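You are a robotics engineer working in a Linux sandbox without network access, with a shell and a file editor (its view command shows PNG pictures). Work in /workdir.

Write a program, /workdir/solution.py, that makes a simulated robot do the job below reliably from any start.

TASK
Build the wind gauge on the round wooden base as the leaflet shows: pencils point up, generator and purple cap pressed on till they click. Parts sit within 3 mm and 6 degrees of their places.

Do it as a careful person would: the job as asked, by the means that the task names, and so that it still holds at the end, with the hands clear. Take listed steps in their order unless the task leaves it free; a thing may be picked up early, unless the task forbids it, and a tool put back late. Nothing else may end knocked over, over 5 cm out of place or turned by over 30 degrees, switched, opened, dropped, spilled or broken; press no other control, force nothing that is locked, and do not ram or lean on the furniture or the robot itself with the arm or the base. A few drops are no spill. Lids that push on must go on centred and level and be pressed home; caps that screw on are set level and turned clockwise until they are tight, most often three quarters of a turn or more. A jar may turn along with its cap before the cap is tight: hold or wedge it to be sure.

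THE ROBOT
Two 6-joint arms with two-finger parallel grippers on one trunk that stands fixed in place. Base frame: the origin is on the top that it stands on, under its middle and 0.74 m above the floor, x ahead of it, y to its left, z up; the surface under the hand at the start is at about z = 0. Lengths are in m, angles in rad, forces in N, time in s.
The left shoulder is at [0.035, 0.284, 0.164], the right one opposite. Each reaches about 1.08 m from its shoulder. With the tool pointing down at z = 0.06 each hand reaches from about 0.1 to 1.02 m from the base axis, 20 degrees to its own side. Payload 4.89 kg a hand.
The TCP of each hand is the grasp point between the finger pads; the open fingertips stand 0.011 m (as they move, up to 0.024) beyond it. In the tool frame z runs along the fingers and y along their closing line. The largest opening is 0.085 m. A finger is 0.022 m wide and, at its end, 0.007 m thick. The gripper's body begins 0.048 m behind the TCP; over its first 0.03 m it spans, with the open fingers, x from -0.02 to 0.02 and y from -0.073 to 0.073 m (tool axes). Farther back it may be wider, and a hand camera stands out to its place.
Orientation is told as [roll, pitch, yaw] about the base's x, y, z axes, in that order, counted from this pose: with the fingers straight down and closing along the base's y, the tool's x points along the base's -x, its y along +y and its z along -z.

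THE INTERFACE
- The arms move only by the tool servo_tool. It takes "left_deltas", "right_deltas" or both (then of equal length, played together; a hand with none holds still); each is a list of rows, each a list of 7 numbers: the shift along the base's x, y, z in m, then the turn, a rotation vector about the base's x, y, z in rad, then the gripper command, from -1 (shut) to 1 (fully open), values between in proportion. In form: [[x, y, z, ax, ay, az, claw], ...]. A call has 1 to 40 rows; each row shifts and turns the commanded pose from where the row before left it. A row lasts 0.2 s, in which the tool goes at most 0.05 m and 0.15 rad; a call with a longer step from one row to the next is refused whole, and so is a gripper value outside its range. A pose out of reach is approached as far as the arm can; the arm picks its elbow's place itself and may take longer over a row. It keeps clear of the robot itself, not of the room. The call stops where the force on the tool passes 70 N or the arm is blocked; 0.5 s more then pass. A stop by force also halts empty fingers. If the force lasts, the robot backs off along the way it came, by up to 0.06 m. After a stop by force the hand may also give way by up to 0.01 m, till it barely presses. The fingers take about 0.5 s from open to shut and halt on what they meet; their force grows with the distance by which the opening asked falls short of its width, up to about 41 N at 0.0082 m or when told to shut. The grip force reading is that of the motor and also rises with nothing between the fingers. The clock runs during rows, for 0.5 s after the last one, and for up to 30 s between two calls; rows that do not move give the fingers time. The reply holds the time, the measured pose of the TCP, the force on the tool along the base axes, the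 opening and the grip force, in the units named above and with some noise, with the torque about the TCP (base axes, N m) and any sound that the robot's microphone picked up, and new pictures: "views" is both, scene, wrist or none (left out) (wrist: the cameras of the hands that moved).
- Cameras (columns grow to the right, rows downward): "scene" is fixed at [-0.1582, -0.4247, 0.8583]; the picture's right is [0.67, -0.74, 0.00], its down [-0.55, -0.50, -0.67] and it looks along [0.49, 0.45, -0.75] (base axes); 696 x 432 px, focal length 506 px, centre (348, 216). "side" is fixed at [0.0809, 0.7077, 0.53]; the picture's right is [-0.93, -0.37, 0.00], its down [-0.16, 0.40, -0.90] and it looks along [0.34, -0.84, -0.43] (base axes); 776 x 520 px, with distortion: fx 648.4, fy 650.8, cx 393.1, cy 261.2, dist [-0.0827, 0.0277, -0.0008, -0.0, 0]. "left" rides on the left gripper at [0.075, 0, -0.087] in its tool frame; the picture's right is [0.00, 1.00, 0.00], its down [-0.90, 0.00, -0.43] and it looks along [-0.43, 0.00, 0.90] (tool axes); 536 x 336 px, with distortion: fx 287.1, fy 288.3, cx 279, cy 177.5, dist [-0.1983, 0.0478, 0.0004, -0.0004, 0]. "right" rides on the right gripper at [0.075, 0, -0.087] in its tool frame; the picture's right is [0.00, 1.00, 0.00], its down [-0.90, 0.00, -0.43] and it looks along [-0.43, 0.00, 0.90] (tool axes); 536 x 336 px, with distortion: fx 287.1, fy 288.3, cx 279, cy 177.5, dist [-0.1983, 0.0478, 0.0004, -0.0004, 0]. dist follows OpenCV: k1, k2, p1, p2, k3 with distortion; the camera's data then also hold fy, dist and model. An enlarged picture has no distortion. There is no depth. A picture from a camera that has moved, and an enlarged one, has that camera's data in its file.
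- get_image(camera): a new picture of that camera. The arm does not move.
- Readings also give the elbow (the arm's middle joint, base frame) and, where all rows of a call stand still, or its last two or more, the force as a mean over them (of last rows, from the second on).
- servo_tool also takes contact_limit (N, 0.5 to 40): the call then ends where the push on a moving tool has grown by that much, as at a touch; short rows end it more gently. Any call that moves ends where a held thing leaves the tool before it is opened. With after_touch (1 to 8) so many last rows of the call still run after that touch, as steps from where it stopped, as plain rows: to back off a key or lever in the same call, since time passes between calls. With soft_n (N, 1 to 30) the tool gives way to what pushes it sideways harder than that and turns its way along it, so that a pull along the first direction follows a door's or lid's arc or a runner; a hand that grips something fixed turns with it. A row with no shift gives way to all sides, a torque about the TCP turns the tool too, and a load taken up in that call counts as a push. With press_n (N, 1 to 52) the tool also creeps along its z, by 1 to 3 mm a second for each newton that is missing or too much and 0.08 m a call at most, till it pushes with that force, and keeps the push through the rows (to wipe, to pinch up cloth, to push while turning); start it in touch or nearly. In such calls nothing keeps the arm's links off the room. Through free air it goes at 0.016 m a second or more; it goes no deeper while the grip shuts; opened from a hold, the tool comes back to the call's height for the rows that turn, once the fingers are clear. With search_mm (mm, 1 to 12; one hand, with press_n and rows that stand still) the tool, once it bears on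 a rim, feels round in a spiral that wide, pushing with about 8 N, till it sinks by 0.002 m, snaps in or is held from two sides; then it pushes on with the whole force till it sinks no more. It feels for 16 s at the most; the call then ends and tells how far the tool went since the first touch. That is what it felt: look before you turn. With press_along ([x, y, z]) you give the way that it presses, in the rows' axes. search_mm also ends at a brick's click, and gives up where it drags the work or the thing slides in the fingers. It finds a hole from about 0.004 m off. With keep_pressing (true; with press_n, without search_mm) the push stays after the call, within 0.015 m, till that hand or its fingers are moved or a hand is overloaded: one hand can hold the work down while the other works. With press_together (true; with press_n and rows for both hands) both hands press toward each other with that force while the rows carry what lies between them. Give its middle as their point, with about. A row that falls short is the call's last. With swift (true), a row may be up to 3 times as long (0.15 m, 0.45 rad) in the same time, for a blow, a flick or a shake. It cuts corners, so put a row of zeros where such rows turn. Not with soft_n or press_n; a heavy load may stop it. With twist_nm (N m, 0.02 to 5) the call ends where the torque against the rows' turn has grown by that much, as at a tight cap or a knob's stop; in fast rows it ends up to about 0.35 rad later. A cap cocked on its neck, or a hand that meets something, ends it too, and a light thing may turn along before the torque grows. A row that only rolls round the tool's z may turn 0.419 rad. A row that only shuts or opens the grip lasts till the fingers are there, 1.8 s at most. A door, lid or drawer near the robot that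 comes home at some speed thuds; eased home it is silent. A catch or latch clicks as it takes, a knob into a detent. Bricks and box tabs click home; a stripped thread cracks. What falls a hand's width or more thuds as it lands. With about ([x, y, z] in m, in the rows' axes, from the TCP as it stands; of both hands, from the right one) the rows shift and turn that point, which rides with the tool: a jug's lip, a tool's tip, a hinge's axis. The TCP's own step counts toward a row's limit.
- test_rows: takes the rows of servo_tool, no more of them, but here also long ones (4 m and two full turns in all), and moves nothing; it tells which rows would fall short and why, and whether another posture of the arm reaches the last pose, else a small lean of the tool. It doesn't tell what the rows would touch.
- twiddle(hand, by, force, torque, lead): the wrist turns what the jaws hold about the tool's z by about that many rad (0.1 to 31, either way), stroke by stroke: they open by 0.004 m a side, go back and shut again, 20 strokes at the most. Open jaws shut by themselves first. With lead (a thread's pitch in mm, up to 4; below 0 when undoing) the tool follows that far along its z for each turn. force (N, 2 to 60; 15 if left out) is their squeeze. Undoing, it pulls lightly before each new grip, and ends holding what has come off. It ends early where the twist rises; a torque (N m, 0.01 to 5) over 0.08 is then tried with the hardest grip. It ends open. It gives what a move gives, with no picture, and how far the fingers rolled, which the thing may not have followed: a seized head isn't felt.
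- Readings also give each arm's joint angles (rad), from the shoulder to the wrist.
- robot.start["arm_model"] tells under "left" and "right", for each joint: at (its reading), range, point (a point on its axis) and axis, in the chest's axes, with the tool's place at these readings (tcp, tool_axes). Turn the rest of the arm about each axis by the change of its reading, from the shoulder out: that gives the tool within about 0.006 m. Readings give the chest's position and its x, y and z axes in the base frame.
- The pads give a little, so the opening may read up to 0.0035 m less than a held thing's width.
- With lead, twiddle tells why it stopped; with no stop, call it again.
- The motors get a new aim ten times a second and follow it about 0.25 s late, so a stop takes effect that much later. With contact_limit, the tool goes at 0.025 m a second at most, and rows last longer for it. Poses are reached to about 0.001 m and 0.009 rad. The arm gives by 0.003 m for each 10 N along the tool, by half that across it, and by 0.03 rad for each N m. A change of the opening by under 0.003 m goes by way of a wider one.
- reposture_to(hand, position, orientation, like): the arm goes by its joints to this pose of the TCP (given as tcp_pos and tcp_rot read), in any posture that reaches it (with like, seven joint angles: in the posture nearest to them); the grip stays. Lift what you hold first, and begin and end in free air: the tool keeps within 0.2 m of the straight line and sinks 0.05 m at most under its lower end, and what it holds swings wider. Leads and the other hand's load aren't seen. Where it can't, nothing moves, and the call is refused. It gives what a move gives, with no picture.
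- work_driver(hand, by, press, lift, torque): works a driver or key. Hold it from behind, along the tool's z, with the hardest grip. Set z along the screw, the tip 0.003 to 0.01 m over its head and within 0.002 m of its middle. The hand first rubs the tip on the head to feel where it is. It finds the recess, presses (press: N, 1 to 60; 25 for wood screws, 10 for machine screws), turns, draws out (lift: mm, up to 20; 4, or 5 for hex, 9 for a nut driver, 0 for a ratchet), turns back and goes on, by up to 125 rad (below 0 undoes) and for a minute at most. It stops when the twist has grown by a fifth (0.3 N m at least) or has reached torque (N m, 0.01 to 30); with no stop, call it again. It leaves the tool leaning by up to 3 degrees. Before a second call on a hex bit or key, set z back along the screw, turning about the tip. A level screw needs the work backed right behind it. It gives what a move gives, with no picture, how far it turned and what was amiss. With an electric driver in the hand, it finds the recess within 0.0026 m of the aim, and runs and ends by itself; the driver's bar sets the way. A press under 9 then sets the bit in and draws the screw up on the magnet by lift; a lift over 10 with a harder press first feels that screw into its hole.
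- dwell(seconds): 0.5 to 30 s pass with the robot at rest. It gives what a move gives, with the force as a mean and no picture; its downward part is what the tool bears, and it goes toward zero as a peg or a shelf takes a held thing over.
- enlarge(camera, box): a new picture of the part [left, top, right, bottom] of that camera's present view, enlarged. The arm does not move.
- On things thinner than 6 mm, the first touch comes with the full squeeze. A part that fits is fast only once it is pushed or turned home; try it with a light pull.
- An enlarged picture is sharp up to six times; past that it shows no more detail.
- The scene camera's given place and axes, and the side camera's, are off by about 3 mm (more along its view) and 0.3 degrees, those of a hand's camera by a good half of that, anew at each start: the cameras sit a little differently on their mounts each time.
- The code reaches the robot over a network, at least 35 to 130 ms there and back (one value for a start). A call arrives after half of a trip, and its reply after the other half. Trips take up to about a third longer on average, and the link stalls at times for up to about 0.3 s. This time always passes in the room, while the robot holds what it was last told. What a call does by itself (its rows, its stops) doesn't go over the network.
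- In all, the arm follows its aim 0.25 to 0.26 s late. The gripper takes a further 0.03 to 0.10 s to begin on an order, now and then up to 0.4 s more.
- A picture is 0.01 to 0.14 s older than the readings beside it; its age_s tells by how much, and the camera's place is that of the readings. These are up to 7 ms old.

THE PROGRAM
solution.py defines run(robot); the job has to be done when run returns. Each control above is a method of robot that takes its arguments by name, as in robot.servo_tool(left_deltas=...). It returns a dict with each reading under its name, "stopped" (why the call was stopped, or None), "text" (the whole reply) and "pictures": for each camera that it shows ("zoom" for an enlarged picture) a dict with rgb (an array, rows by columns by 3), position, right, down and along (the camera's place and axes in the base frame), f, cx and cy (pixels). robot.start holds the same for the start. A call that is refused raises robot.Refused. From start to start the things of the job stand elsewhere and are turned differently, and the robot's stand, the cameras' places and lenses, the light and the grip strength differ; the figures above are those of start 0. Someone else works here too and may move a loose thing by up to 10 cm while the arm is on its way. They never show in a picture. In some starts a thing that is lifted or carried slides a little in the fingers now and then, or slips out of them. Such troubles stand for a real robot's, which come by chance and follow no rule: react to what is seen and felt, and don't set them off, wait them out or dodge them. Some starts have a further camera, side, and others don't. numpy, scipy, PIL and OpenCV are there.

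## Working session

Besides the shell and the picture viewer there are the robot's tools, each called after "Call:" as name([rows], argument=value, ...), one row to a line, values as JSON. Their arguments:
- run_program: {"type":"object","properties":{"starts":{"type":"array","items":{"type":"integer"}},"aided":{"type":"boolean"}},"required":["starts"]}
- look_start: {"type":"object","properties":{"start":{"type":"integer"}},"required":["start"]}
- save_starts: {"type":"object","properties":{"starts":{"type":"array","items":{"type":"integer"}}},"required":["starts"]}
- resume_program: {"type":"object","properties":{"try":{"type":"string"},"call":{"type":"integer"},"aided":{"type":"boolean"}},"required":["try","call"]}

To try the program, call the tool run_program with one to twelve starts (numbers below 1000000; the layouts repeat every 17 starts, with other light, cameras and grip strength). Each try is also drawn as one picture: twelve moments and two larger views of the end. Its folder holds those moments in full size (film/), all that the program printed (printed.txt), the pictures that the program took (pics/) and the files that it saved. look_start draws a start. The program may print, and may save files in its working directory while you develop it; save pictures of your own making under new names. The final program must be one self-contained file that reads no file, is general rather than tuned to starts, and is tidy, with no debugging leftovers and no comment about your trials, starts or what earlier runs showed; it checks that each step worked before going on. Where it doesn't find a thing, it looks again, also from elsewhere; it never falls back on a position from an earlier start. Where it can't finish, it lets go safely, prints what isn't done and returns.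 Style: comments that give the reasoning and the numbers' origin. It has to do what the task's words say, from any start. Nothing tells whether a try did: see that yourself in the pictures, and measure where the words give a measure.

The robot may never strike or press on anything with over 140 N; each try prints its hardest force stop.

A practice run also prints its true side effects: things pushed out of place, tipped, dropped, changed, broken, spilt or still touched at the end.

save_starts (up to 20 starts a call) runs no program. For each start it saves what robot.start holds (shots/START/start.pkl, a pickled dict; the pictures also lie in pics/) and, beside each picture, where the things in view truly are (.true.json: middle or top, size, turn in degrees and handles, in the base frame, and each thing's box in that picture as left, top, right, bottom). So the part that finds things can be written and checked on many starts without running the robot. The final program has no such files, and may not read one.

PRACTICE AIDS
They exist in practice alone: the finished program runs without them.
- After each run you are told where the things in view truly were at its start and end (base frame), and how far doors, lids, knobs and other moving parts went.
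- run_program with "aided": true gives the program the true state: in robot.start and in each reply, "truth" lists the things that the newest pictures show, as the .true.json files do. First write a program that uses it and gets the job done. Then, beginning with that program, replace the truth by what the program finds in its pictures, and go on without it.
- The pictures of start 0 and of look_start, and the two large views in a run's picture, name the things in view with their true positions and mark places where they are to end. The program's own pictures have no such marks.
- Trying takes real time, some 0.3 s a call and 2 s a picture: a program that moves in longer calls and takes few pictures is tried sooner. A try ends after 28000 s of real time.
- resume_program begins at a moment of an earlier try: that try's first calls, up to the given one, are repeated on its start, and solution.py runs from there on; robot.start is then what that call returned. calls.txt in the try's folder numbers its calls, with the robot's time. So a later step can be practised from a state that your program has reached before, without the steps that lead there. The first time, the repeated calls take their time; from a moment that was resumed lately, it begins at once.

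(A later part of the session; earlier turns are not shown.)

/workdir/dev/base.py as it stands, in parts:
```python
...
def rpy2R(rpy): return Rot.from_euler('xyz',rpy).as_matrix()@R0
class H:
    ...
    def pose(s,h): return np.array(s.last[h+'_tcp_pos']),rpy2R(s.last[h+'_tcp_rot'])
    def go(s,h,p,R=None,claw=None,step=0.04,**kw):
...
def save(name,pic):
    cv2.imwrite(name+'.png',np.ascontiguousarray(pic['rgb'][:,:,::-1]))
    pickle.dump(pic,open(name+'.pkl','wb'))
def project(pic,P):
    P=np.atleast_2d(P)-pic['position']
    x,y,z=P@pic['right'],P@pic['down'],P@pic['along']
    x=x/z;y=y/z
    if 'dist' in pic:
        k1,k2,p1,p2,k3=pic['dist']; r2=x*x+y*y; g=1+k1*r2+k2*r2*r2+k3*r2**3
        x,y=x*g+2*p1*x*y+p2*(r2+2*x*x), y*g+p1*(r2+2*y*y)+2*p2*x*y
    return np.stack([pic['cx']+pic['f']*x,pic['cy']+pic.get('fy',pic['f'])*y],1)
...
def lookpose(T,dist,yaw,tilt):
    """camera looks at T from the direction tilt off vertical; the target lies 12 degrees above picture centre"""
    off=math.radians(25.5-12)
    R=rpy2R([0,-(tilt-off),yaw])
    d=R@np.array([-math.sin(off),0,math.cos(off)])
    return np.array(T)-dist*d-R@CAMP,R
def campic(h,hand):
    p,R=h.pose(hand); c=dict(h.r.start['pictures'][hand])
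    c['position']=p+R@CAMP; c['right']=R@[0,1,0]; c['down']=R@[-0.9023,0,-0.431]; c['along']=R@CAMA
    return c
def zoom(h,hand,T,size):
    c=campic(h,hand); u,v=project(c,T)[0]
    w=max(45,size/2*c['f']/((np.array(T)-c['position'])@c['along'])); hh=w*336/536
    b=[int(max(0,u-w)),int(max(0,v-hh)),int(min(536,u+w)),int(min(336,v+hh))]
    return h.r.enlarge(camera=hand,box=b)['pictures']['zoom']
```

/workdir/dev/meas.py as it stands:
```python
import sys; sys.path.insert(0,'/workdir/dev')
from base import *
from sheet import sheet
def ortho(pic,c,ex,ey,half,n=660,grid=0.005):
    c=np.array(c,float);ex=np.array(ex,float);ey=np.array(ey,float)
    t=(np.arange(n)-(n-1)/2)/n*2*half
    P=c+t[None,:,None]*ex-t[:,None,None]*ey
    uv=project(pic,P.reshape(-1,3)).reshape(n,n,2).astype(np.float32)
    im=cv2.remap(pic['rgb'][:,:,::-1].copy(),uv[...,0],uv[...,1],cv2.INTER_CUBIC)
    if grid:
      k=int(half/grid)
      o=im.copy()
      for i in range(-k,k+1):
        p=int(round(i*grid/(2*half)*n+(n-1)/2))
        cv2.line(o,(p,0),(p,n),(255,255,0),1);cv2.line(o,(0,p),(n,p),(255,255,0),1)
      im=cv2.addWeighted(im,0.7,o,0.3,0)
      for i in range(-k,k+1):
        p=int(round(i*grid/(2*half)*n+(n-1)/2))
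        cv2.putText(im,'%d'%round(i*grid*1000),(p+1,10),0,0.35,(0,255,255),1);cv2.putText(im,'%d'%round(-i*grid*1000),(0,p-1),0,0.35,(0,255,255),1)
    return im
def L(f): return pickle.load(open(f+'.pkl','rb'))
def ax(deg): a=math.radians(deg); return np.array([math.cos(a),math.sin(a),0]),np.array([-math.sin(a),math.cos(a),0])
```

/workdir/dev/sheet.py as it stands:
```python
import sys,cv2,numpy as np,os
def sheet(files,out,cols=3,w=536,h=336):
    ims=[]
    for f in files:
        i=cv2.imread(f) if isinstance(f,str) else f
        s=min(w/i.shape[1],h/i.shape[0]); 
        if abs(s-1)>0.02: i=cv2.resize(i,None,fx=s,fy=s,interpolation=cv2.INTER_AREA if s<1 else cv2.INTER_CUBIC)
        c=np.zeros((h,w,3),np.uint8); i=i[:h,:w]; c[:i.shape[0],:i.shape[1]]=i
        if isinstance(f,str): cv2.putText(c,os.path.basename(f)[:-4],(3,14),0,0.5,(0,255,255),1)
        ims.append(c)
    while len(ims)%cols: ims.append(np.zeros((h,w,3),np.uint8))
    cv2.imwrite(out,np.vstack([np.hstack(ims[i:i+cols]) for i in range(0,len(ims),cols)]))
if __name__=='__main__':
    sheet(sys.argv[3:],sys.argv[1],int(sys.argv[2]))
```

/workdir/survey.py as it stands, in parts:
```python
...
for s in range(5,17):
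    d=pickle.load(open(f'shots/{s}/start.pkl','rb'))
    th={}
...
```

View /workdir/pics/a.png

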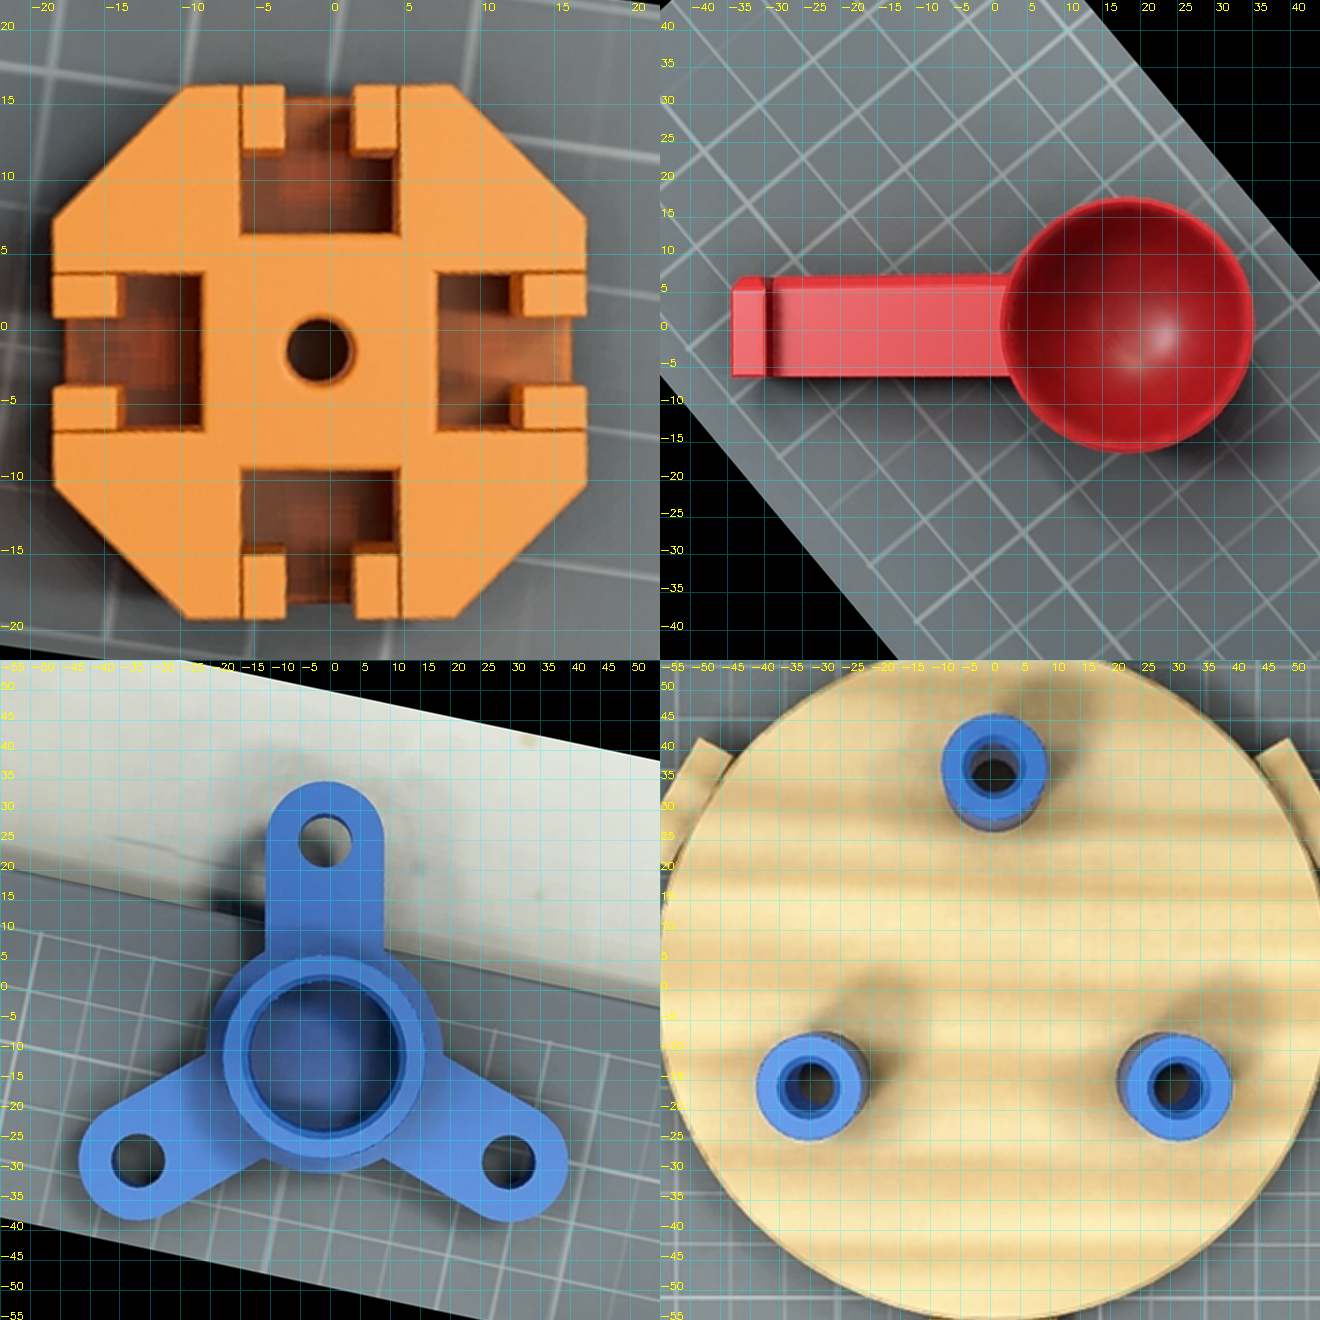

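```bash
cd /workdir; python3 - <<'E'
import sys,json,pickle,glob; sys.path.insert(0,'/workdir/dev')
from meas import *
cases=[(1,[0.351,-0.03,0.023]),(1,[0.447,0.077,0.02]),(5,[0.193,0.279,0.015]),(5,[0.355,-0.042,0.022]),(5,[0.385,0.094,0.02]),(6,[0.332,0.028,0.022]),(6,[0.474,-0.114,0.012]),(7,[0.436,-0.221,0.02]),(8,[0.369,-0.02,0.033]),(10,[0.152,-0.108,0.011]),(10,[0.368,-0.006,0.019]),(15,[0.183,-0.234,0.008]),(2,[0.181,-0.056,0.011]),(16,[0.14,-0.13,0.012]),(8,[0.18,0,0.008]),(10,[0.164,0.291,0.007]),(6,[0.186,0.031,0.012]),(15,[0.185,-0.377,0.017]),(2,[0.154,0.281,0.014]),(4,[0.391,0.307,0.007])]
ims=[]
for s,p in cases:
    d=pickle.load(open(f'shots/{s}/start.pkl','rb')); best=None
    for c,pic in d['pictures'].items():
        th=json.load(open(f'shots/{s}/pics/000_{c}.true.json'))['things']
        if not any(np.allclose(t.get('centre',[9,9,9]),p,atol=0.002) for t in th): continue
        sc=pic['f']/((np.array(p)-pic['position'])@pic['along'])
        if best is None or sc>best[0]: best=(sc,pic)
    sc,pic=best; u,v=project(pic,p)[0]; k=300/(0.16*sc)
    M=np.array([[k,0,150-k*u],[0,k,120-k*v]]); im=cv2.warpAffine(pic['rgb'][:,:,::-1].copy(),M,(300,240),flags=cv2.INTER_CUBIC)
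    cv2.putText(im,str(s),(3,18),0,0.7,(0,0,255),2); ims.append(im)
sheet(ims,'pics/a.png',5,300,240)
ims=[]
for s in (6,9,10,11,12,15):
    im=pickle.load(open(f'shots/{s}/start.pkl','rb'))['pictures']['scene']['rgb'][:,:,::-1].copy(); cv2.putText(im,str(s),(3,25),0,1,(0,0,255),2); ims.append(im)
sheet(ims,'pics/b.png',3,520,323)
E
```

```text
(no output)
```

View /workdir/pics/a.png

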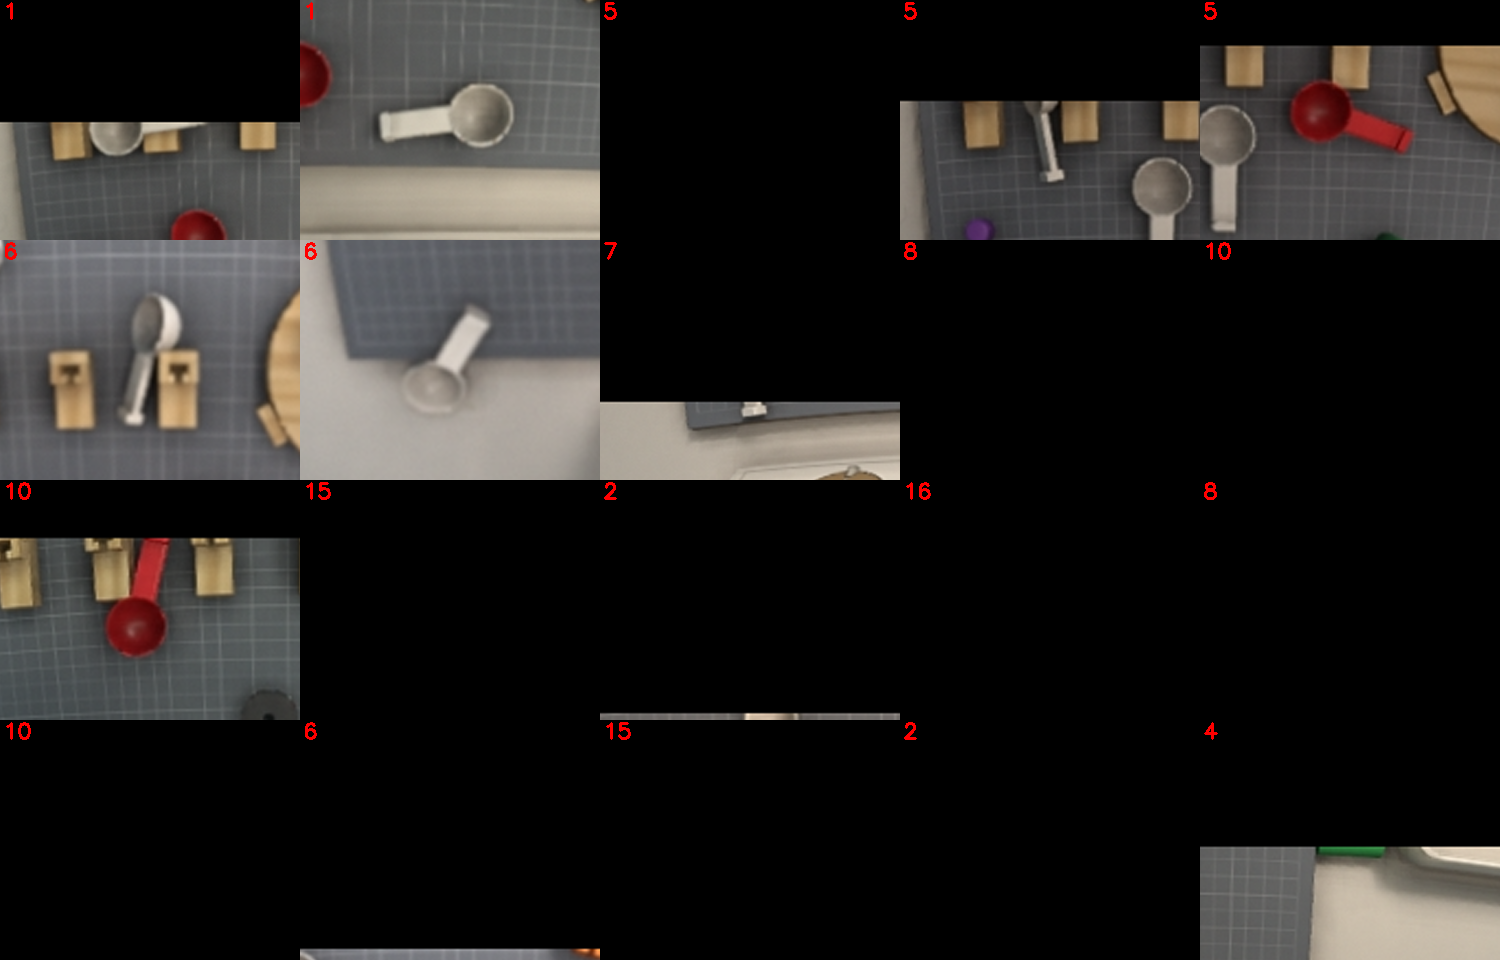

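View /workdir/pics/b.png

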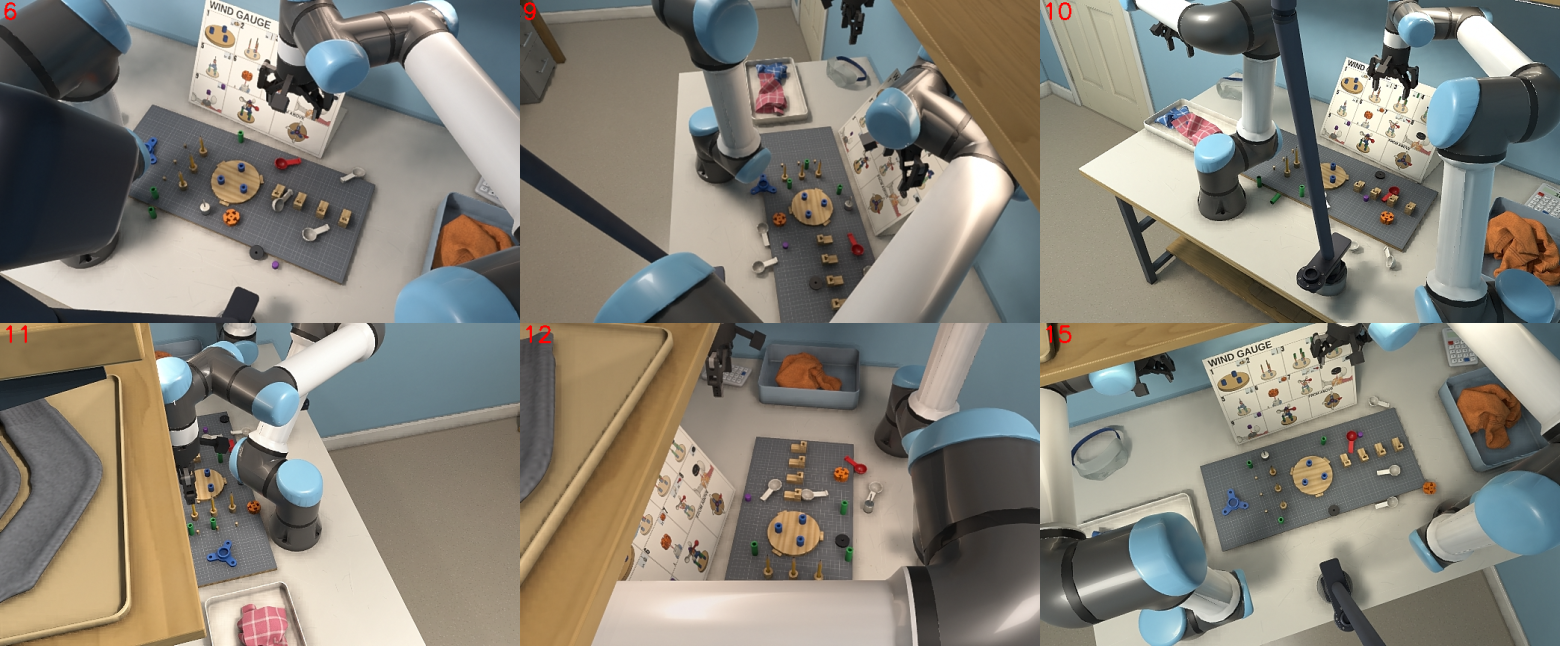

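```bash
cd /workdir; python3 - <<'E'
import sys,json,pickle,glob; sys.path.insert(0,'/workdir/dev')
from meas import *
ims=[]
for s in (5,6,10,11):
    im=pickle.load(open(f'shots/{s}/start.pkl','rb'))['pictures']['side']['rgb'][:,:,::-1].copy(); cv2.putText(im,str(s),(3,25),0,1,(0,0,255),2); ims.append(im)
sheet(ims,'pics/b.png',2,776,520)
E
```

```text
(no output)
```

View /workdir/pics/b.png

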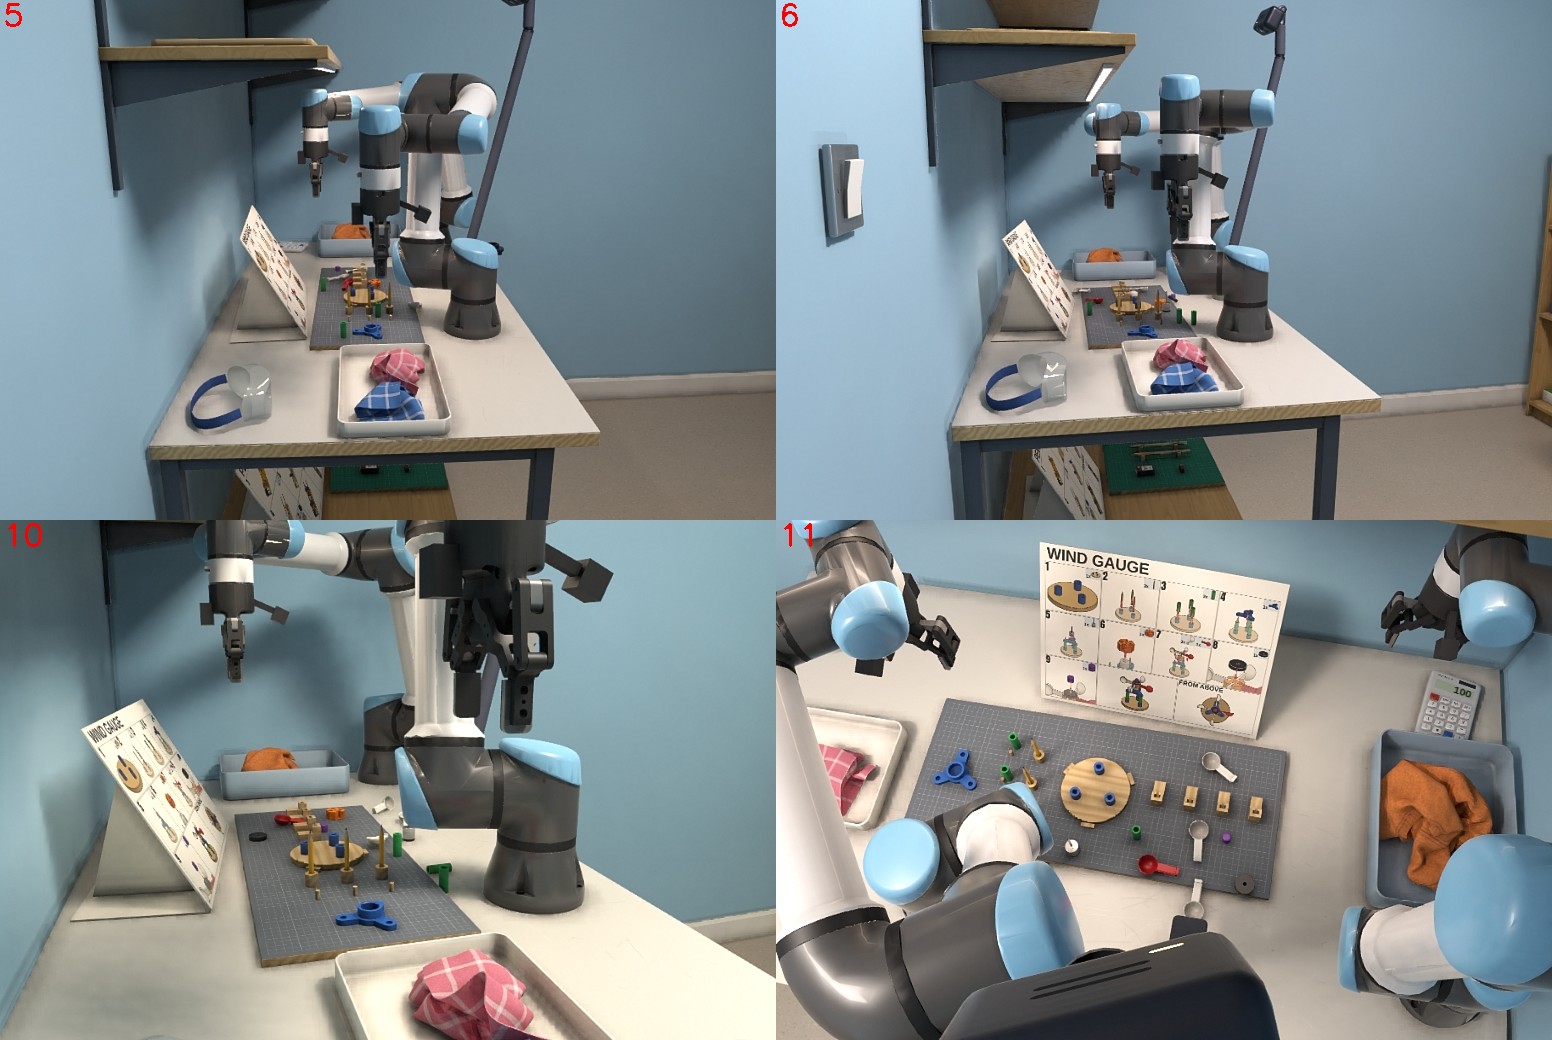

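```bash
cd /workdir; cat >> dev/meas.py <<'E'
def ray(pic,uv):
    K=np.array([[pic['f'],0,pic['cx']],[0,pic.get('fy',pic['f']),pic['cy']],[0,0,1]])
    x,y=cv2.undistortPoints(np.array([[uv]],float),K,np.array(pic.get('dist',np.zeros(5)),float))[0,0]
    d=x*pic['right']+y*pic['down']+pic['along']; return np.array(pic['position']),d/np.linalg.norm(d)
def tri(rs):
    A=sum(np.eye(3)-np.outer(d,d) for o,d in rs); b=sum((np.eye(3)-np.outer(d,d))@o for o,d in rs); return np.linalg.solve(A,b)
def hit(r,k,v): o,d=r; return o+d*(v-o[k])/d[k]
E
python3 - <<'E'
import sys,json,pickle,glob; sys.path.insert(0,'/workdir/dev')
from meas import *
np.set_printoptions(precision=3,suppress=True)
off={0:(0,0),1:(0,.25),5:(0,.25),6:(0,.2),10:(0,.25),11:(-.05,.25),15:(0,0),12:(0,0),9:(0,.25)}
def r(s,c,uv,room=True):
    o,d=ray(pickle.load(open(f'shots/{s}/start.pkl','rb'))['pictures'][c],uv); return o-(np.array([*off[s],0]) if room else 0),d
print('shelf front top',tri([r(5,'side',(330,46)),r(6,'side',(359,34))]),'bottom',tri([r(5,'side',(330,59)),r(6,'side',(359,46))]))
print('shelf back',tri([r(5,'side',(100,47)),r(6,'side',(148,30))]))
print('lamp near',tri([r(5,'side',(327,70)),r(6,'side',(331,69))]))
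print('bracket bottom',tri([r(5,'side',(117,190)),r(6,'side',(156,167))]))
print('table corners',hit(r(5,'side',(150,447)),2,0),hit(r(5,'side',(599,432)),2,0))
print('room corner',hit(r(11,'side',(1502-776,672-520)),2,0))
print('mat',*[hit(r(11,'side',(u-776,v-520)),2,0.012) for u,v in[(948,699),(1287,748),(1270,897)]])
print('leaflet bottom',*[hit(r(11,'side',(u-776,v-520)),2,0.003) for u,v in[(1041,700),(1257,738)]],'top',*[hit(r(11,'side',(u-776,v-520)),2,0.265) for u,v in[(1039,543),(1290,585)]])
print('bin',*[hit(r(11,'side',(u-776,v-520)),2,0.07) for u,v in[(1375,730),(1513,748),(1368,903)]])
print('tray',*[hit(r(5,'side',(u,v)),2,0.03) for u,v in[(340,345),(432,342),(452,424),(335,426)]])
print('pole top',tri([r(5,'side',(527,32),0),r(6,'side',(1279-776,60),0)]), 'pole low', hit(r(5,'side',(476,232),0),1,0),hit(r(5,'side',(527,32),0),1,0))
k=696/520
print('pole foot s15',[hit(r(15,'scene',((u-1040)*k,(v-323)*k),0),2,z) for u,v,z in[(1331,561,0.08),(1331,561,0.1),(1338,605,0.05)]])
print('foot tip',tri([r(15,'scene',((1331-1040)*k,(561-323)*k),0),r(0,'scene',(257,309),0),r(1,'side',(424,391),0)]))
print('pole base',tri([r(0,'scene',(222,335),0),r(1,'side',(370,424),0)]))
E
```

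```text
shelf front top [0.397 0.66  0.687] bottom [0.397 0.66  0.667]
shelf back [0.749 0.676 0.686]
lamp near [0.419 0.336 0.659]
bracket bottom [0.749 0.666 0.463]
table corners [0.74  0.686 0.   ] [-0.09   0.685  0.   ]
room corner [ 0.743 -0.794  0.   ]
mat [0.478 0.282 0.012] [ 0.488 -0.377  0.012] [ 0.204 -0.378  0.012]
leaflet bottom [0.511 0.104 0.003] [ 0.503 -0.319  0.003] top [0.665 0.1   0.265] [ 0.65  -0.323  0.265]
bin [ 0.522 -0.523  0.07 ] [ 0.532 -0.775  0.07 ] [ 0.206 -0.529  0.07 ]
tray [0.4   0.305 0.03 ] [0.181 0.301 0.03 ] [0.19  0.685 0.03 ] [0.404 0.678 0.03 ]
pole top [-0.176 -0.062  0.774] pole low [-0.024  0.     0.167] [-0.158  0.     0.771]
pole foot s15 [array([ 0.073, -0.014,  0.08 ]), array([ 0.072, -0.012,  0.1  ]), array([-0.046,  0.003,  0.05 ])]
foot tip [ 0.073 -0.011  0.114]
pole base [0.009 0.011 0.088]
```

```bash
cd /workdir
python3 - <<'E'
import sys,pickle; sys.path.insert(0,'/workdir/dev')
from base import *
np.set_printoptions(precision=4,suppress=True)
for s in (0,1,11):
  d=pickle.load(open(f'shots/{s}/start.pkl','rb'))
  for h in ('left','right'):
    m=d['arm_model'][h]; P=np.array(m['point']);A=np.array(m['axis']);q=np.array(m['at']);T=np.eye(4)
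    # undo joints from the tip inward
    tool=np.eye(4);tool[:3,:3]=np.array(m['tool_axes']).T;tool[:3,3]=m['tcp']
    tgt=np.array([0,0,0,np.pi/2,np.pi/2,np.pi/2,0])
    out=[]
    for i in range(7):
        out.append(np.r_[T[:3,:3]@P[i]+T[:3,3],T[:3,:3]@A[i]])
        M=np.eye(4);M[:3,:3]=Rot.from_rotvec(A[i]*(tgt[i]-q[i])).as_matrix();M[:3,3]=P[i]-M[:3,:3]@P[i];T=T@M
    if s==0: print(h);print(np.array(out))
    print((T@tool)[:3].ravel())
E
cat dev/base.py > solution.py; cat >> solution.py <<'E'
def run(robot):
    h=H(robot)
    def pr(t,r,hand='right'): print(t,r['time'],r[hand+'_tcp_pos'],r[hand+'_tcp_rot'],r[hand+'_ft_force'],r[hand+'_opening'],r['stopped'])
    h.go('left',[0.35,0.40,0.28]); h.go('right',[0.35,-0.1,0.25]); pr('go',h.last)
    for i in range(3): pr('dwell',robot.dwell(seconds=0.5))
    Z=[0,0,0,0,0,0,1]
    for i in range(3): pr('zero',robot.servo_tool(right_deltas=[Z]))
    pr('fast',robot.servo_tool(right_deltas=[[0,0.04,0,0,0,0,1]]*2))
    pr('zero',robot.servo_tool(right_deltas=[Z]))
    pr('zero',robot.servo_tool(right_deltas=[Z]))
    for i in range(6): pr('small',robot.servo_tool(right_deltas=[[0.0003,0,0,0,0,0,1]]))
    for i in range(4): pr('smallrot',robot.servo_tool(right_deltas=[[0,0,0,0,0.002,0,1]]))
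    pr('fast',robot.servo_tool(right_deltas=[[0,0,-0.04,0,0,0,1]]*2+[Z]*3))
    h.last=robot.dwell(seconds=0.5); pr('dwell',h.last)
    # one hand looks at the other
    h.go('right',[0.33,-0.12,0.22],rpy2R([0,0,0]))
    T=np.array([0.33,-0.12,0.27])
    p,R=lookpose(T,0.33,-np.pi/2,1.35); print(p)
    print(robot.test_rows(left_deltas=[[*(p-h.pose('left')[0]),*Rot.from_matrix(R@h.pose('left')[1].T).as_rotvec(),1]])['text'])
    h.go('left',p,R); h.last=robot.dwell(seconds=1); print(h.last['text'])
    k=0
    for yaw,cl in [(0,1),(np.pi/2,1),(np.pi/2,0),(np.pi/2,-0.7)]:
        h.go('right',[0.33,-0.12,0.22],rpy2R([0,0,yaw]),claw=cl); h.last=robot.dwell(seconds=1); pr('grip',h.last)
        z=zoom(h,'left',T,0.33); z['read']={a:b for a,b in h.last.items() if a!='pictures'}; save(f'g{k}',z); k+=1
    for c in ('scene','side'):
        z=robot.get_image(camera=c)['pictures'][c]; z['read']={a:b for a,b in h.last.items() if a!='pictures'}; save(c,z)
E
```

```text
left
[[ 0.06    0.42    0.      0.      0.     -1.    ]
 [ 0.06    0.282   0.      0.0001  1.      0.    ]
 [ 0.06    0.282   0.      0.      0.      0.    ]
 [ 0.06    0.413   0.4251  0.0001  1.     -0.    ]
 [ 0.452   0.413   0.425  -0.0001 -1.      0.    ]
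 [ 0.452   0.286   0.425   1.     -0.0001  0.    ]
 [ 0.552   0.2859  0.3251 -0.      0.0001  1.    ]]
[-1.     -0.      0.      0.552   0.      1.     -0.0001  0.2859 -0.
 -0.0001 -1.      0.183 ]
right
[[ 0.06   -0.42    0.      0.      0.      1.    ]
 [ 0.06   -0.282   0.      0.      1.      0.    ]
 [ 0.06   -0.282   0.      0.      0.      0.    ]
 [ 0.0599 -0.413   0.425   0.      1.     -0.    ]
 [ 0.452  -0.413   0.4251 -0.     -1.      0.    ]
 [ 0.452  -0.286   0.4251 -1.      0.     -0.0002]
 [ 0.552  -0.286   0.3251  0.0002 -0.0001 -1.    ]]
[-1.     -0.      0.0002  0.5521 -0.0001  1.     -0.0001 -0.286  -0.0002
 -0.0001 -1.      0.183 ]
[-1.     -0.      0.0001  0.552  -0.0001  1.      0.0001  0.286  -0.0001
  0.0001 -1.      0.183 ]
[-1.     -0.0001 -0.0001  0.552  -0.0001  1.      0.0001 -0.286   0.0001
  0.0001 -1.      0.183 ]
[-1.      0.0001 -0.      0.552   0.0001  1.     -0.      0.286   0.
 -0.     -1.      0.183 ]
[-1.     -0.      0.      0.552   0.      1.      0.0001 -0.286  -0.
  0.0001 -1.      0.183 ]
```

Call:
run_program(starts=[0], aided=true)

```text
start 0: the program ran to its end; ended at 41 s after 41 calls; force stops 0; side effects: none; picture: runs/006_start0/film.png
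truly, at the start (base frame, m): half pencil middle [0.27, 0.07, 0.056], turned -90.0 degrees; spacer sleeve middle [0.205, 0.123, 0.032], turned 16.0 degrees; half pencil middle [0.325, 0.07, 0.056], turned -70.0 degrees; spacer sleeve middle [0.408, 0.084, 0.032], turned -20.0 degrees; half pencil middle [0.38, 0.07, 0.056], turned -50.0 degrees; spacer sleeve middle [0.427, -0.027, 0.032], turned -112.0 degrees; tower deck middle [0.206, -0.015, 0.022], turned 102.0 degrees; rotor hub middle [0.442, -0.253, 0.021], turned 98.0 degrees; wind scoop middle [0.241, -0.291, 0.019], turned -40.0 degrees; wind scoop middle [0.213, -0.121, 0.016], turned 4.0 degrees; wind scoop middle [0.152, -0.294, 0.007], turned 1.0 degrees; wind scoop middle [0.458, -0.156, 0.019], turned 87.0 degrees; locking disc middle [0.12, -0.213, 0.004], turned -59.0 degrees; small generator middle [0.301, -0.173, 0.043], turned -163.0 degrees; spindle cap middle [0.314, -0.27, 0.02], turned 68.0 degrees; tower base middle [0.335, -0.045, 0.028], turned -90.0 degrees
truly, at the end (base frame, m): half pencil middle [0.27, 0.07, 0.056], turned -90.0 degrees; spacer sleeve middle [0.205, 0.123, 0.032], turned 16.0 degrees; half pencil middle [0.325, 0.07, 0.056], turned -70.0 degrees; spacer sleeve middle [0.408, 0.084, 0.032], turned -20.0 degrees; half pencil middle [0.38, 0.07, 0.056], turned -50.0 degrees; spacer sleeve middle [0.427, -0.027, 0.032], turned -112.0 degrees; tower deck middle [0.206, -0.015, 0.022], turned 102.0 degrees; rotor hub middle [0.442, -0.253, 0.021], turned 98.0 degrees; wind scoop middle [0.241, -0.291, 0.019], turned -40.0 degrees; wind scoop middle [0.213, -0.121, 0.016], turned 4.0 degrees; wind scoop middle [0.152, -0.294, 0.007], turned 1.0 degrees; wind scoop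 middle [0.458, -0.156, 0.019], turned 87.0 degrees; locking disc middle [0.12, -0.213, 0.004], turned -59.0 degrees; small generator middle [0.301, -0.173, 0.043], turned -163.0 degrees; spindle cap middle [0.314, -0.27, 0.02], turned 68.0 degrees; tower base middle [0.335, -0.045, 0.028], turned -90.0 degrees
0.0] [-0.3, -0.2, 0.1] 0.0851 None
fast 9.8 [0.3538, -0.0194, 0.2505] [-0.003, 0.0, 0.0] [0.2, 0.6, -0.9] 0.0851 None
zero 10.6 [0.3539, -0.0198, 0.2506] [0.002, 0.0, 0.0] [0.5, 0.6, 0.1] 0.0851 None
zero 11.3 [0.3539, -0.0198, 0.2506] [0.002, 0.0, 0.0] [0.3, -0.9, 0.3] 0.0851 None
small 12.1 [0.3532, -0.0205, 0.2506] [0.002, 0.0, 0.0] [0.9, 0.6, -0.3] 0.0851 None
small 12.9 [0.3533, -0.0205, 0.2505] [0.002, 0.0, 0.0] [-0.5, -0.1, -0.6] 0.0851 None
small 13.7 [0.3526, -0.0211, 0.2505] [0.002, 0.0, 0.0] [0.0, 0.0, 0.2] 0.0851 None
small 14.4 [0.3513, -0.0209, 0.2506] [0.002, 0.0, 0.0] [0.5, 0.1, -0.6] 0.0851 None
small 15.2 [0.352, -0.0211, 0.2504] [0.002, 0.0, 0.0] [-0.5, 0.1, 0.1] 0.0851 None
small 16.0 [0.3527, -0.0203, 0.2505] [0.002, 0.0, 0.0] [0.0, -1.0, 0.4] 0.0851 None
smallrot 16.7 [0.3517, -0.021, 0.2502] [0.002, 0.0, 0.0] [0.7, -0.3, 0.4] 0.0851 None
smallrot 17.5 [0.3517, -0.021, 0.2502] [0.002, 0.0, 0.0] [0.4, -0.6, 0.7] 0.0851 None
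smallrot 18.3 [0.3517, -0.0209, 0.2502] [0.002, 0.0, 0.0] [-0.3, -0.1, -0.4] 0.0851 None
smallrot 19.0 [0.3514, -0.0204, 0.2506] [0.002, 0.009, 0.0] [-0.6, 0.4, -0.5] 0.0851 None
fast 20.6 [0.3506, -0.0177, 0.1689] [0.002, 0.007, 0.0] [0.9, -0.6, 1.1] 0.0851 None
dwell 21.7 [0.3506, -0.0177, 0.169] [0.002, 0.007, 0.0] [0.3, -0.5, -0.3] 0.0851 None
[0.33       0.09083919 0.37125123]
every row is in reach
time: 27.9
left_tcp_pos: [0.3321, 0.0913, 0.3713]
left_tcp_rot: [-0.003, -1.117, -1.569]
left_ft_force: [0.4, -0.3, 0.1]
left_mean force: [-0.06, -0.28, -0.25]
left_wrist_torque: [-0.02, -0.01, -0.02]
left_opening: 0.085
left_gripper_force: 0.1
left_joint angles: [-0.086, -0.565, 0.0, 2.208, 1.468, 0.461, -1.763]
left_elbow: [-0.1643, 0.3919, 0.5256]
right_tcp_pos: [0.3286, -0.1203, 0.2205]
right_tcp_rot: [0.0, 0.0, 0.002]
right_ft_force: [0.0, -0.7, 0.4]
right_mean force: [0.11, -0.15, -0.16]
right_wrist_torque: [0.03, 0.0, -0.02]
right_opening: 0.0851
right_gripper_force: 0.1
right_joint angles: [0.501, -0.225, 0.0, 2.096, 1.871, 1.571, 0.499]
right_elbow: [-0.0258, -0.4591, 0.5775]
chest position: [0.0, 0.0, 0.164]
chest axes: [[1.0, 0.0, 0.0], [0.0, 1.0, 0.0], [0.0, 0.0, 1.0]]
grip 30.2 [0.3307, -0.1212, 0.2204] [0.0, 0.0, 0.002] [-0.4, 0.7, -0.4] 0.0851 None
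grip 34.9 [0.331, -0.1211, 0.2199] [0.003, 0.0, 1.566] [0.2, 0.0, 0.2] 0.0851 None
grip 37.8 [0.3307, -0.1196, 0.2199] [0.0, 0.004, 1.574] [-0.1, -0.4, 0.4] 0.0423 None
grip 40.7 [0.3299, -0.1205, 0.2208] [-0.007, -0.002, 1.566] [0.7, -0.3, 0.1] 0.0121 None
```

```bash
cd /workdir; cut -c1-200 runs/006_start0/printed.txt
```

```text
go 3.4 [0.352, -0.1014, 0.2506] [-0.004, 0.002, 0.0] [-0.1, 0.5, 0.5] 0.0851 None
dwell 4.4 [0.3522, -0.1016, 0.2511] [0.002, 0.0, 0.0] [-0.1, 0.0, -0.4] 0.0851 None
dwell 5.5 [0.3522, -0.1016, 0.251] [0.002, 0.0, 0.0] [-0.1, -0.3, -1.5] 0.0851 None
dwell 6.5 [0.3522, -0.1016, 0.251] [0.002, 0.0, 0.0] [0.3, 0.0, -0.7] 0.0851 None
zero 7.3 [0.3522, -0.1016, 0.251] [0.002, 0.0, 0.0] [0.4, 0.3, -0.6] 0.0851 None
zero 8.1 [0.3522, -0.1016, 0.251] [0.002, 0.0, 0.0] [-0.3, -0.2, -0.6] 0.0851 None
zero 8.8 [0.3522, -0.1016, 0.251] [0.002, 0.0, 0.0] [-0.3, -0.2, 0.1] 0.0851 None
fast 9.8 [0.3538, -0.0194, 0.2505] [-0.003, 0.0, 0.0] [0.2, 0.6, -0.9] 0.0851 None
zero 10.6 [0.3539, -0.0198, 0.2506] [0.002, 0.0, 0.0] [0.5, 0.6, 0.1] 0.0851 None
zero 11.3 [0.3539, -0.0198, 0.2506] [0.002, 0.0, 0.0] [0.3, -0.9, 0.3] 0.0851 None
small 12.1 [0.3532, -0.0205, 0.2506] [0.002, 0.0, 0.0] [0.9, 0.6, -0.3] 0.0851 None
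small 12.9 [0.3533, -0.0205, 0.2505] [0.002, 0.0, 0.0] [-0.5, -0.1, -0.6] 0.0851 None
small 13.7 [0.3526, -0.0211, 0.2505] [0.002, 0.0, 0.0] [0.0, 0.0, 0.2] 0.0851 None
small 14.4 [0.3513, -0.0209, 0.2506] [0.002, 0.0, 0.0] [0.5, 0.1, -0.6] 0.0851 None
small 15.2 [0.352, -0.0211, 0.2504] [0.002, 0.0, 0.0] [-0.5, 0.1, 0.1] 0.0851 None
small 16.0 [0.3527, -0.0203, 0.2505] [0.002, 0.0, 0.0] [0.0, -1.0, 0.4] 0.0851 None
smallrot 16.7 [0.3517, -0.021, 0.2502] [0.002, 0.0, 0.0] [0.7, -0.3, 0.4] 0.0851 None
smallrot 17.5 [0.3517, -0.021, 0.2502] [0.002, 0.0, 0.0] [0.4, -0.6, 0.7] 0.0851 None
smallrot 18.3 [0.3517, -0.0209, 0.2502] [0.002, 0.0, 0.0] [-0.3, -0.1, -0.4] 0.0851 None
smallrot 19.0 [0.3514, -0.0204, 0.2506] [0.002, 0.009, 0.0] [-0.6, 0.4, -0.5] 0.0851 None
fast 20.6 [0.3506, -0.0177, 0.1689] [0.002, 0.007, 0.0] [0.9, -0.6, 1.1] 0.0851 None
dwell 21.7 [0.3506, -0.0177, 0.169] [0.002, 0.007, 0.0] [0.3, -0.5, -0.3] 0.0851 None
[0.33       0.09083919 0.37125123]
every row is in reach
time: 27.9
left_tcp_pos: [0.3321, 0.0913, 0.3713]
left_tcp_rot: [-0.003, -1.117, -1.569]
left_ft_force: [0.4, -0.3, 0.1]
left_mean force: [-0.06, -0.28, -0.25]
left_wrist_torque: [-0.02, -0.01, -0.02]
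left_opening: 0.085
left_gripper_force: 0.1
left_joint angles: [-0.086, -0.565, 0.0, 2.208, 1.468, 0.461, -1.763]
left_elbow: [-0.1643, 0.3919, 0.5256]
right_tcp_pos: [0.3286, -0.1203, 0.2205]
right_tcp_rot: [0.0, 0.0, 0.002]
right_ft_force: [0.0, -0.7, 0.4]
right_mean force: [0.11, -0.15, -0.16]
right_wrist_torque: [0.03, 0.0, -0.02]
right_opening: 0.0851
right_gripper_force: 0.1
right_joint angles: [0.501, -0.225, 0.0, 2.096, 1.871, 1.571, 0.499]
right_elbow: [-0.0258, -0.4591, 0.5775]
chest position: [0.0, 0.0, 0.164]
chest axes: [[1.0, 0.0, 0.0], [0.0, 1.0, 0.0], [0.0, 0.0, 1.0]]
grip 30.2 [0.3307, -0.1212, 0.2204] [0.0, 0.0, 0.002] [-0.4, 0.7, -0.4] 0.0851 None
grip 34.9 [0.331, -0.1211, 0.2199] [0.003, 0.0, 1.566] [0.2, 0.0, 0.2] 0.0851 None
grip 37.8 [0.3307, -0.1196, 0.2199] [0.0, 0.004, 1.574] [-0.1, -0.4, 0.4] 0.0423 None
grip 40.7 [0.3299, -0.1205, 0.2208] [-0.007, -0.002, 1.566] [0.7, -0.3, 0.1] 0.0121 None
```

```bash
cd /workdir; cat dev/base.py > solution.py; cat >> solution.py <<'E'
def run(robot):
    h=H(robot)
    h.go('left',[0.35,0.40,0.28]); h.go('right',[0.35,-0.05,0.2])
    log=[]
    Z=[0,0,0,0,0,0,1]
    def do(tag,rows,**kw):
        r=robot.servo_tool(right_deltas=[list(map(float,x)) for x in rows],**kw)
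        log.append((tag,np.array(rows)[:,:6].sum(0),r['time'],r['right_tcp_pos'],r['right_tcp_rot'],r['right_joint angles']))
    do('z',[Z,Z])
    for i in range(10): do('tiny',[[1e-5*(-1)**i,0,0,0,0,0,1],Z])
    for i in range(12): do('.3',[[3e-4,0,0,0,0,0,1],Z])
    for i in range(12): do('2',[[2e-3*(-1)**(i//3),0,0,0,0,0,1],Z])
    for i in range(10): do('10x1',[[0,0,1e-3*(-1)**i,0,0,0,1]]*10+[Z])
    for i in range(10): do('1x10',[[0,0,1e-2*(-1)**i,0,0,0,1]]+[Z])
    for i in range(10): do('cl',[[0,0,2e-3*(-1)**i,0,0,0,1]]*3+[Z],contact_limit=5)
    for i in range(10): do('cl.3',[[3e-4,0,0,0,0,0,1],Z],contact_limit=5)
    for i in range(10): do('soft.3',[[3e-4,0,0,0,0,0,1],Z],soft_n=10)
    for i in range(6): do('claw',[[0,0,0,0,0,0,(-1)**i*0.5]])
    pickle.dump(log,open('log.pkl','wb'))
E
cat > dev/anlog.py <<'E'
import pickle,sys,numpy as np
log=pickle.load(open(sys.argv[1],'rb'))
np.set_printoptions(precision=1,suppress=True,linewidth=200,sign=' ',floatmode='fixed')
p0=np.r_[log[0][3],log[0][4]];c=np.zeros(6);q0=np.array(log[0][5]);t0=log[0][2]
for tag,d,t,p,r,q in log:
    c+=d; print('%-7s'%tag,'%.1f'%(t-t0),(np.r_[p,r]-p0-c)[:3]*1000,np.round((np.r_[p,r]-p0-c)[3:]*1000).astype(int),np.round((np.array(q)-q0)[[0,1,3,4,5,6]]*1000).astype(int)); t0=t
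E
```

```text
(no output)
```

Call:
run_program(starts=[0], aided=true)

```text
start 0: the program ran to its end; ended at 115 s after 93 calls; force stops 0; side effects: none; picture: runs/007_start0/film.png
truly, at the start (base frame, m): half pencil middle [0.27, 0.07, 0.056], turned -90.0 degrees; spacer sleeve middle [0.205, 0.123, 0.032], turned 16.0 degrees; half pencil middle [0.325, 0.07, 0.056], turned -70.0 degrees; spacer sleeve middle [0.408, 0.084, 0.032], turned -20.0 degrees; half pencil middle [0.38, 0.07, 0.056], turned -50.0 degrees; spacer sleeve middle [0.427, -0.027, 0.032], turned -112.0 degrees; tower deck middle [0.206, -0.015, 0.022], turned 102.0 degrees; rotor hub middle [0.442, -0.253, 0.021], turned 98.0 degrees; wind scoop middle [0.241, -0.291, 0.019], turned -40.0 degrees; wind scoop middle [0.213, -0.121, 0.016], turned 4.0 degrees; wind scoop middle [0.152, -0.294, 0.007], turned 1.0 degrees; wind scoop middle [0.458, -0.156, 0.019], turned 87.0 degrees; locking disc middle [0.12, -0.213, 0.004], turned -59.0 degrees; small generator middle [0.301, -0.173, 0.043], turned -163.0 degrees; spindle cap middle [0.314, -0.27, 0.02], turned 68.0 degrees; tower base middle [0.335, -0.045, 0.028], turned -90.0 degrees
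truly, at the end (base frame, m): half pencil middle [0.27, 0.07, 0.056], turned -90.0 degrees; spacer sleeve middle [0.205, 0.123, 0.032], turned 16.0 degrees; half pencil middle [0.325, 0.07, 0.056], turned -70.0 degrees; spacer sleeve middle [0.408, 0.084, 0.032], turned -20.0 degrees; half pencil middle [0.38, 0.07, 0.056], turned -50.0 degrees; spacer sleeve middle [0.427, -0.027, 0.032], turned -112.0 degrees; tower deck middle [0.206, -0.015, 0.022], turned 102.0 degrees; rotor hub middle [0.442, -0.253, 0.021], turned 98.0 degrees; wind scoop middle [0.241, -0.291, 0.019], turned -40.0 degrees; wind scoop middle [0.213, -0.121, 0.016], turned 4.0 degrees; wind scoop middle [0.152, -0.294, 0.007], turned 1.0 degrees; wind scoop middle [0.458, -0.156, 0.019], turned 87.0 degrees; locking disc middle [0.12, -0.213, 0.004], turned -59.0 degrees; small generator middle [0.301, -0.173, 0.043], turned -163.0 degrees; spindle cap middle [0.314, -0.27, 0.02], turned 68.0 degrees; tower base middle [0.335, -0.045, 0.028], turned -90.0 degrees
```

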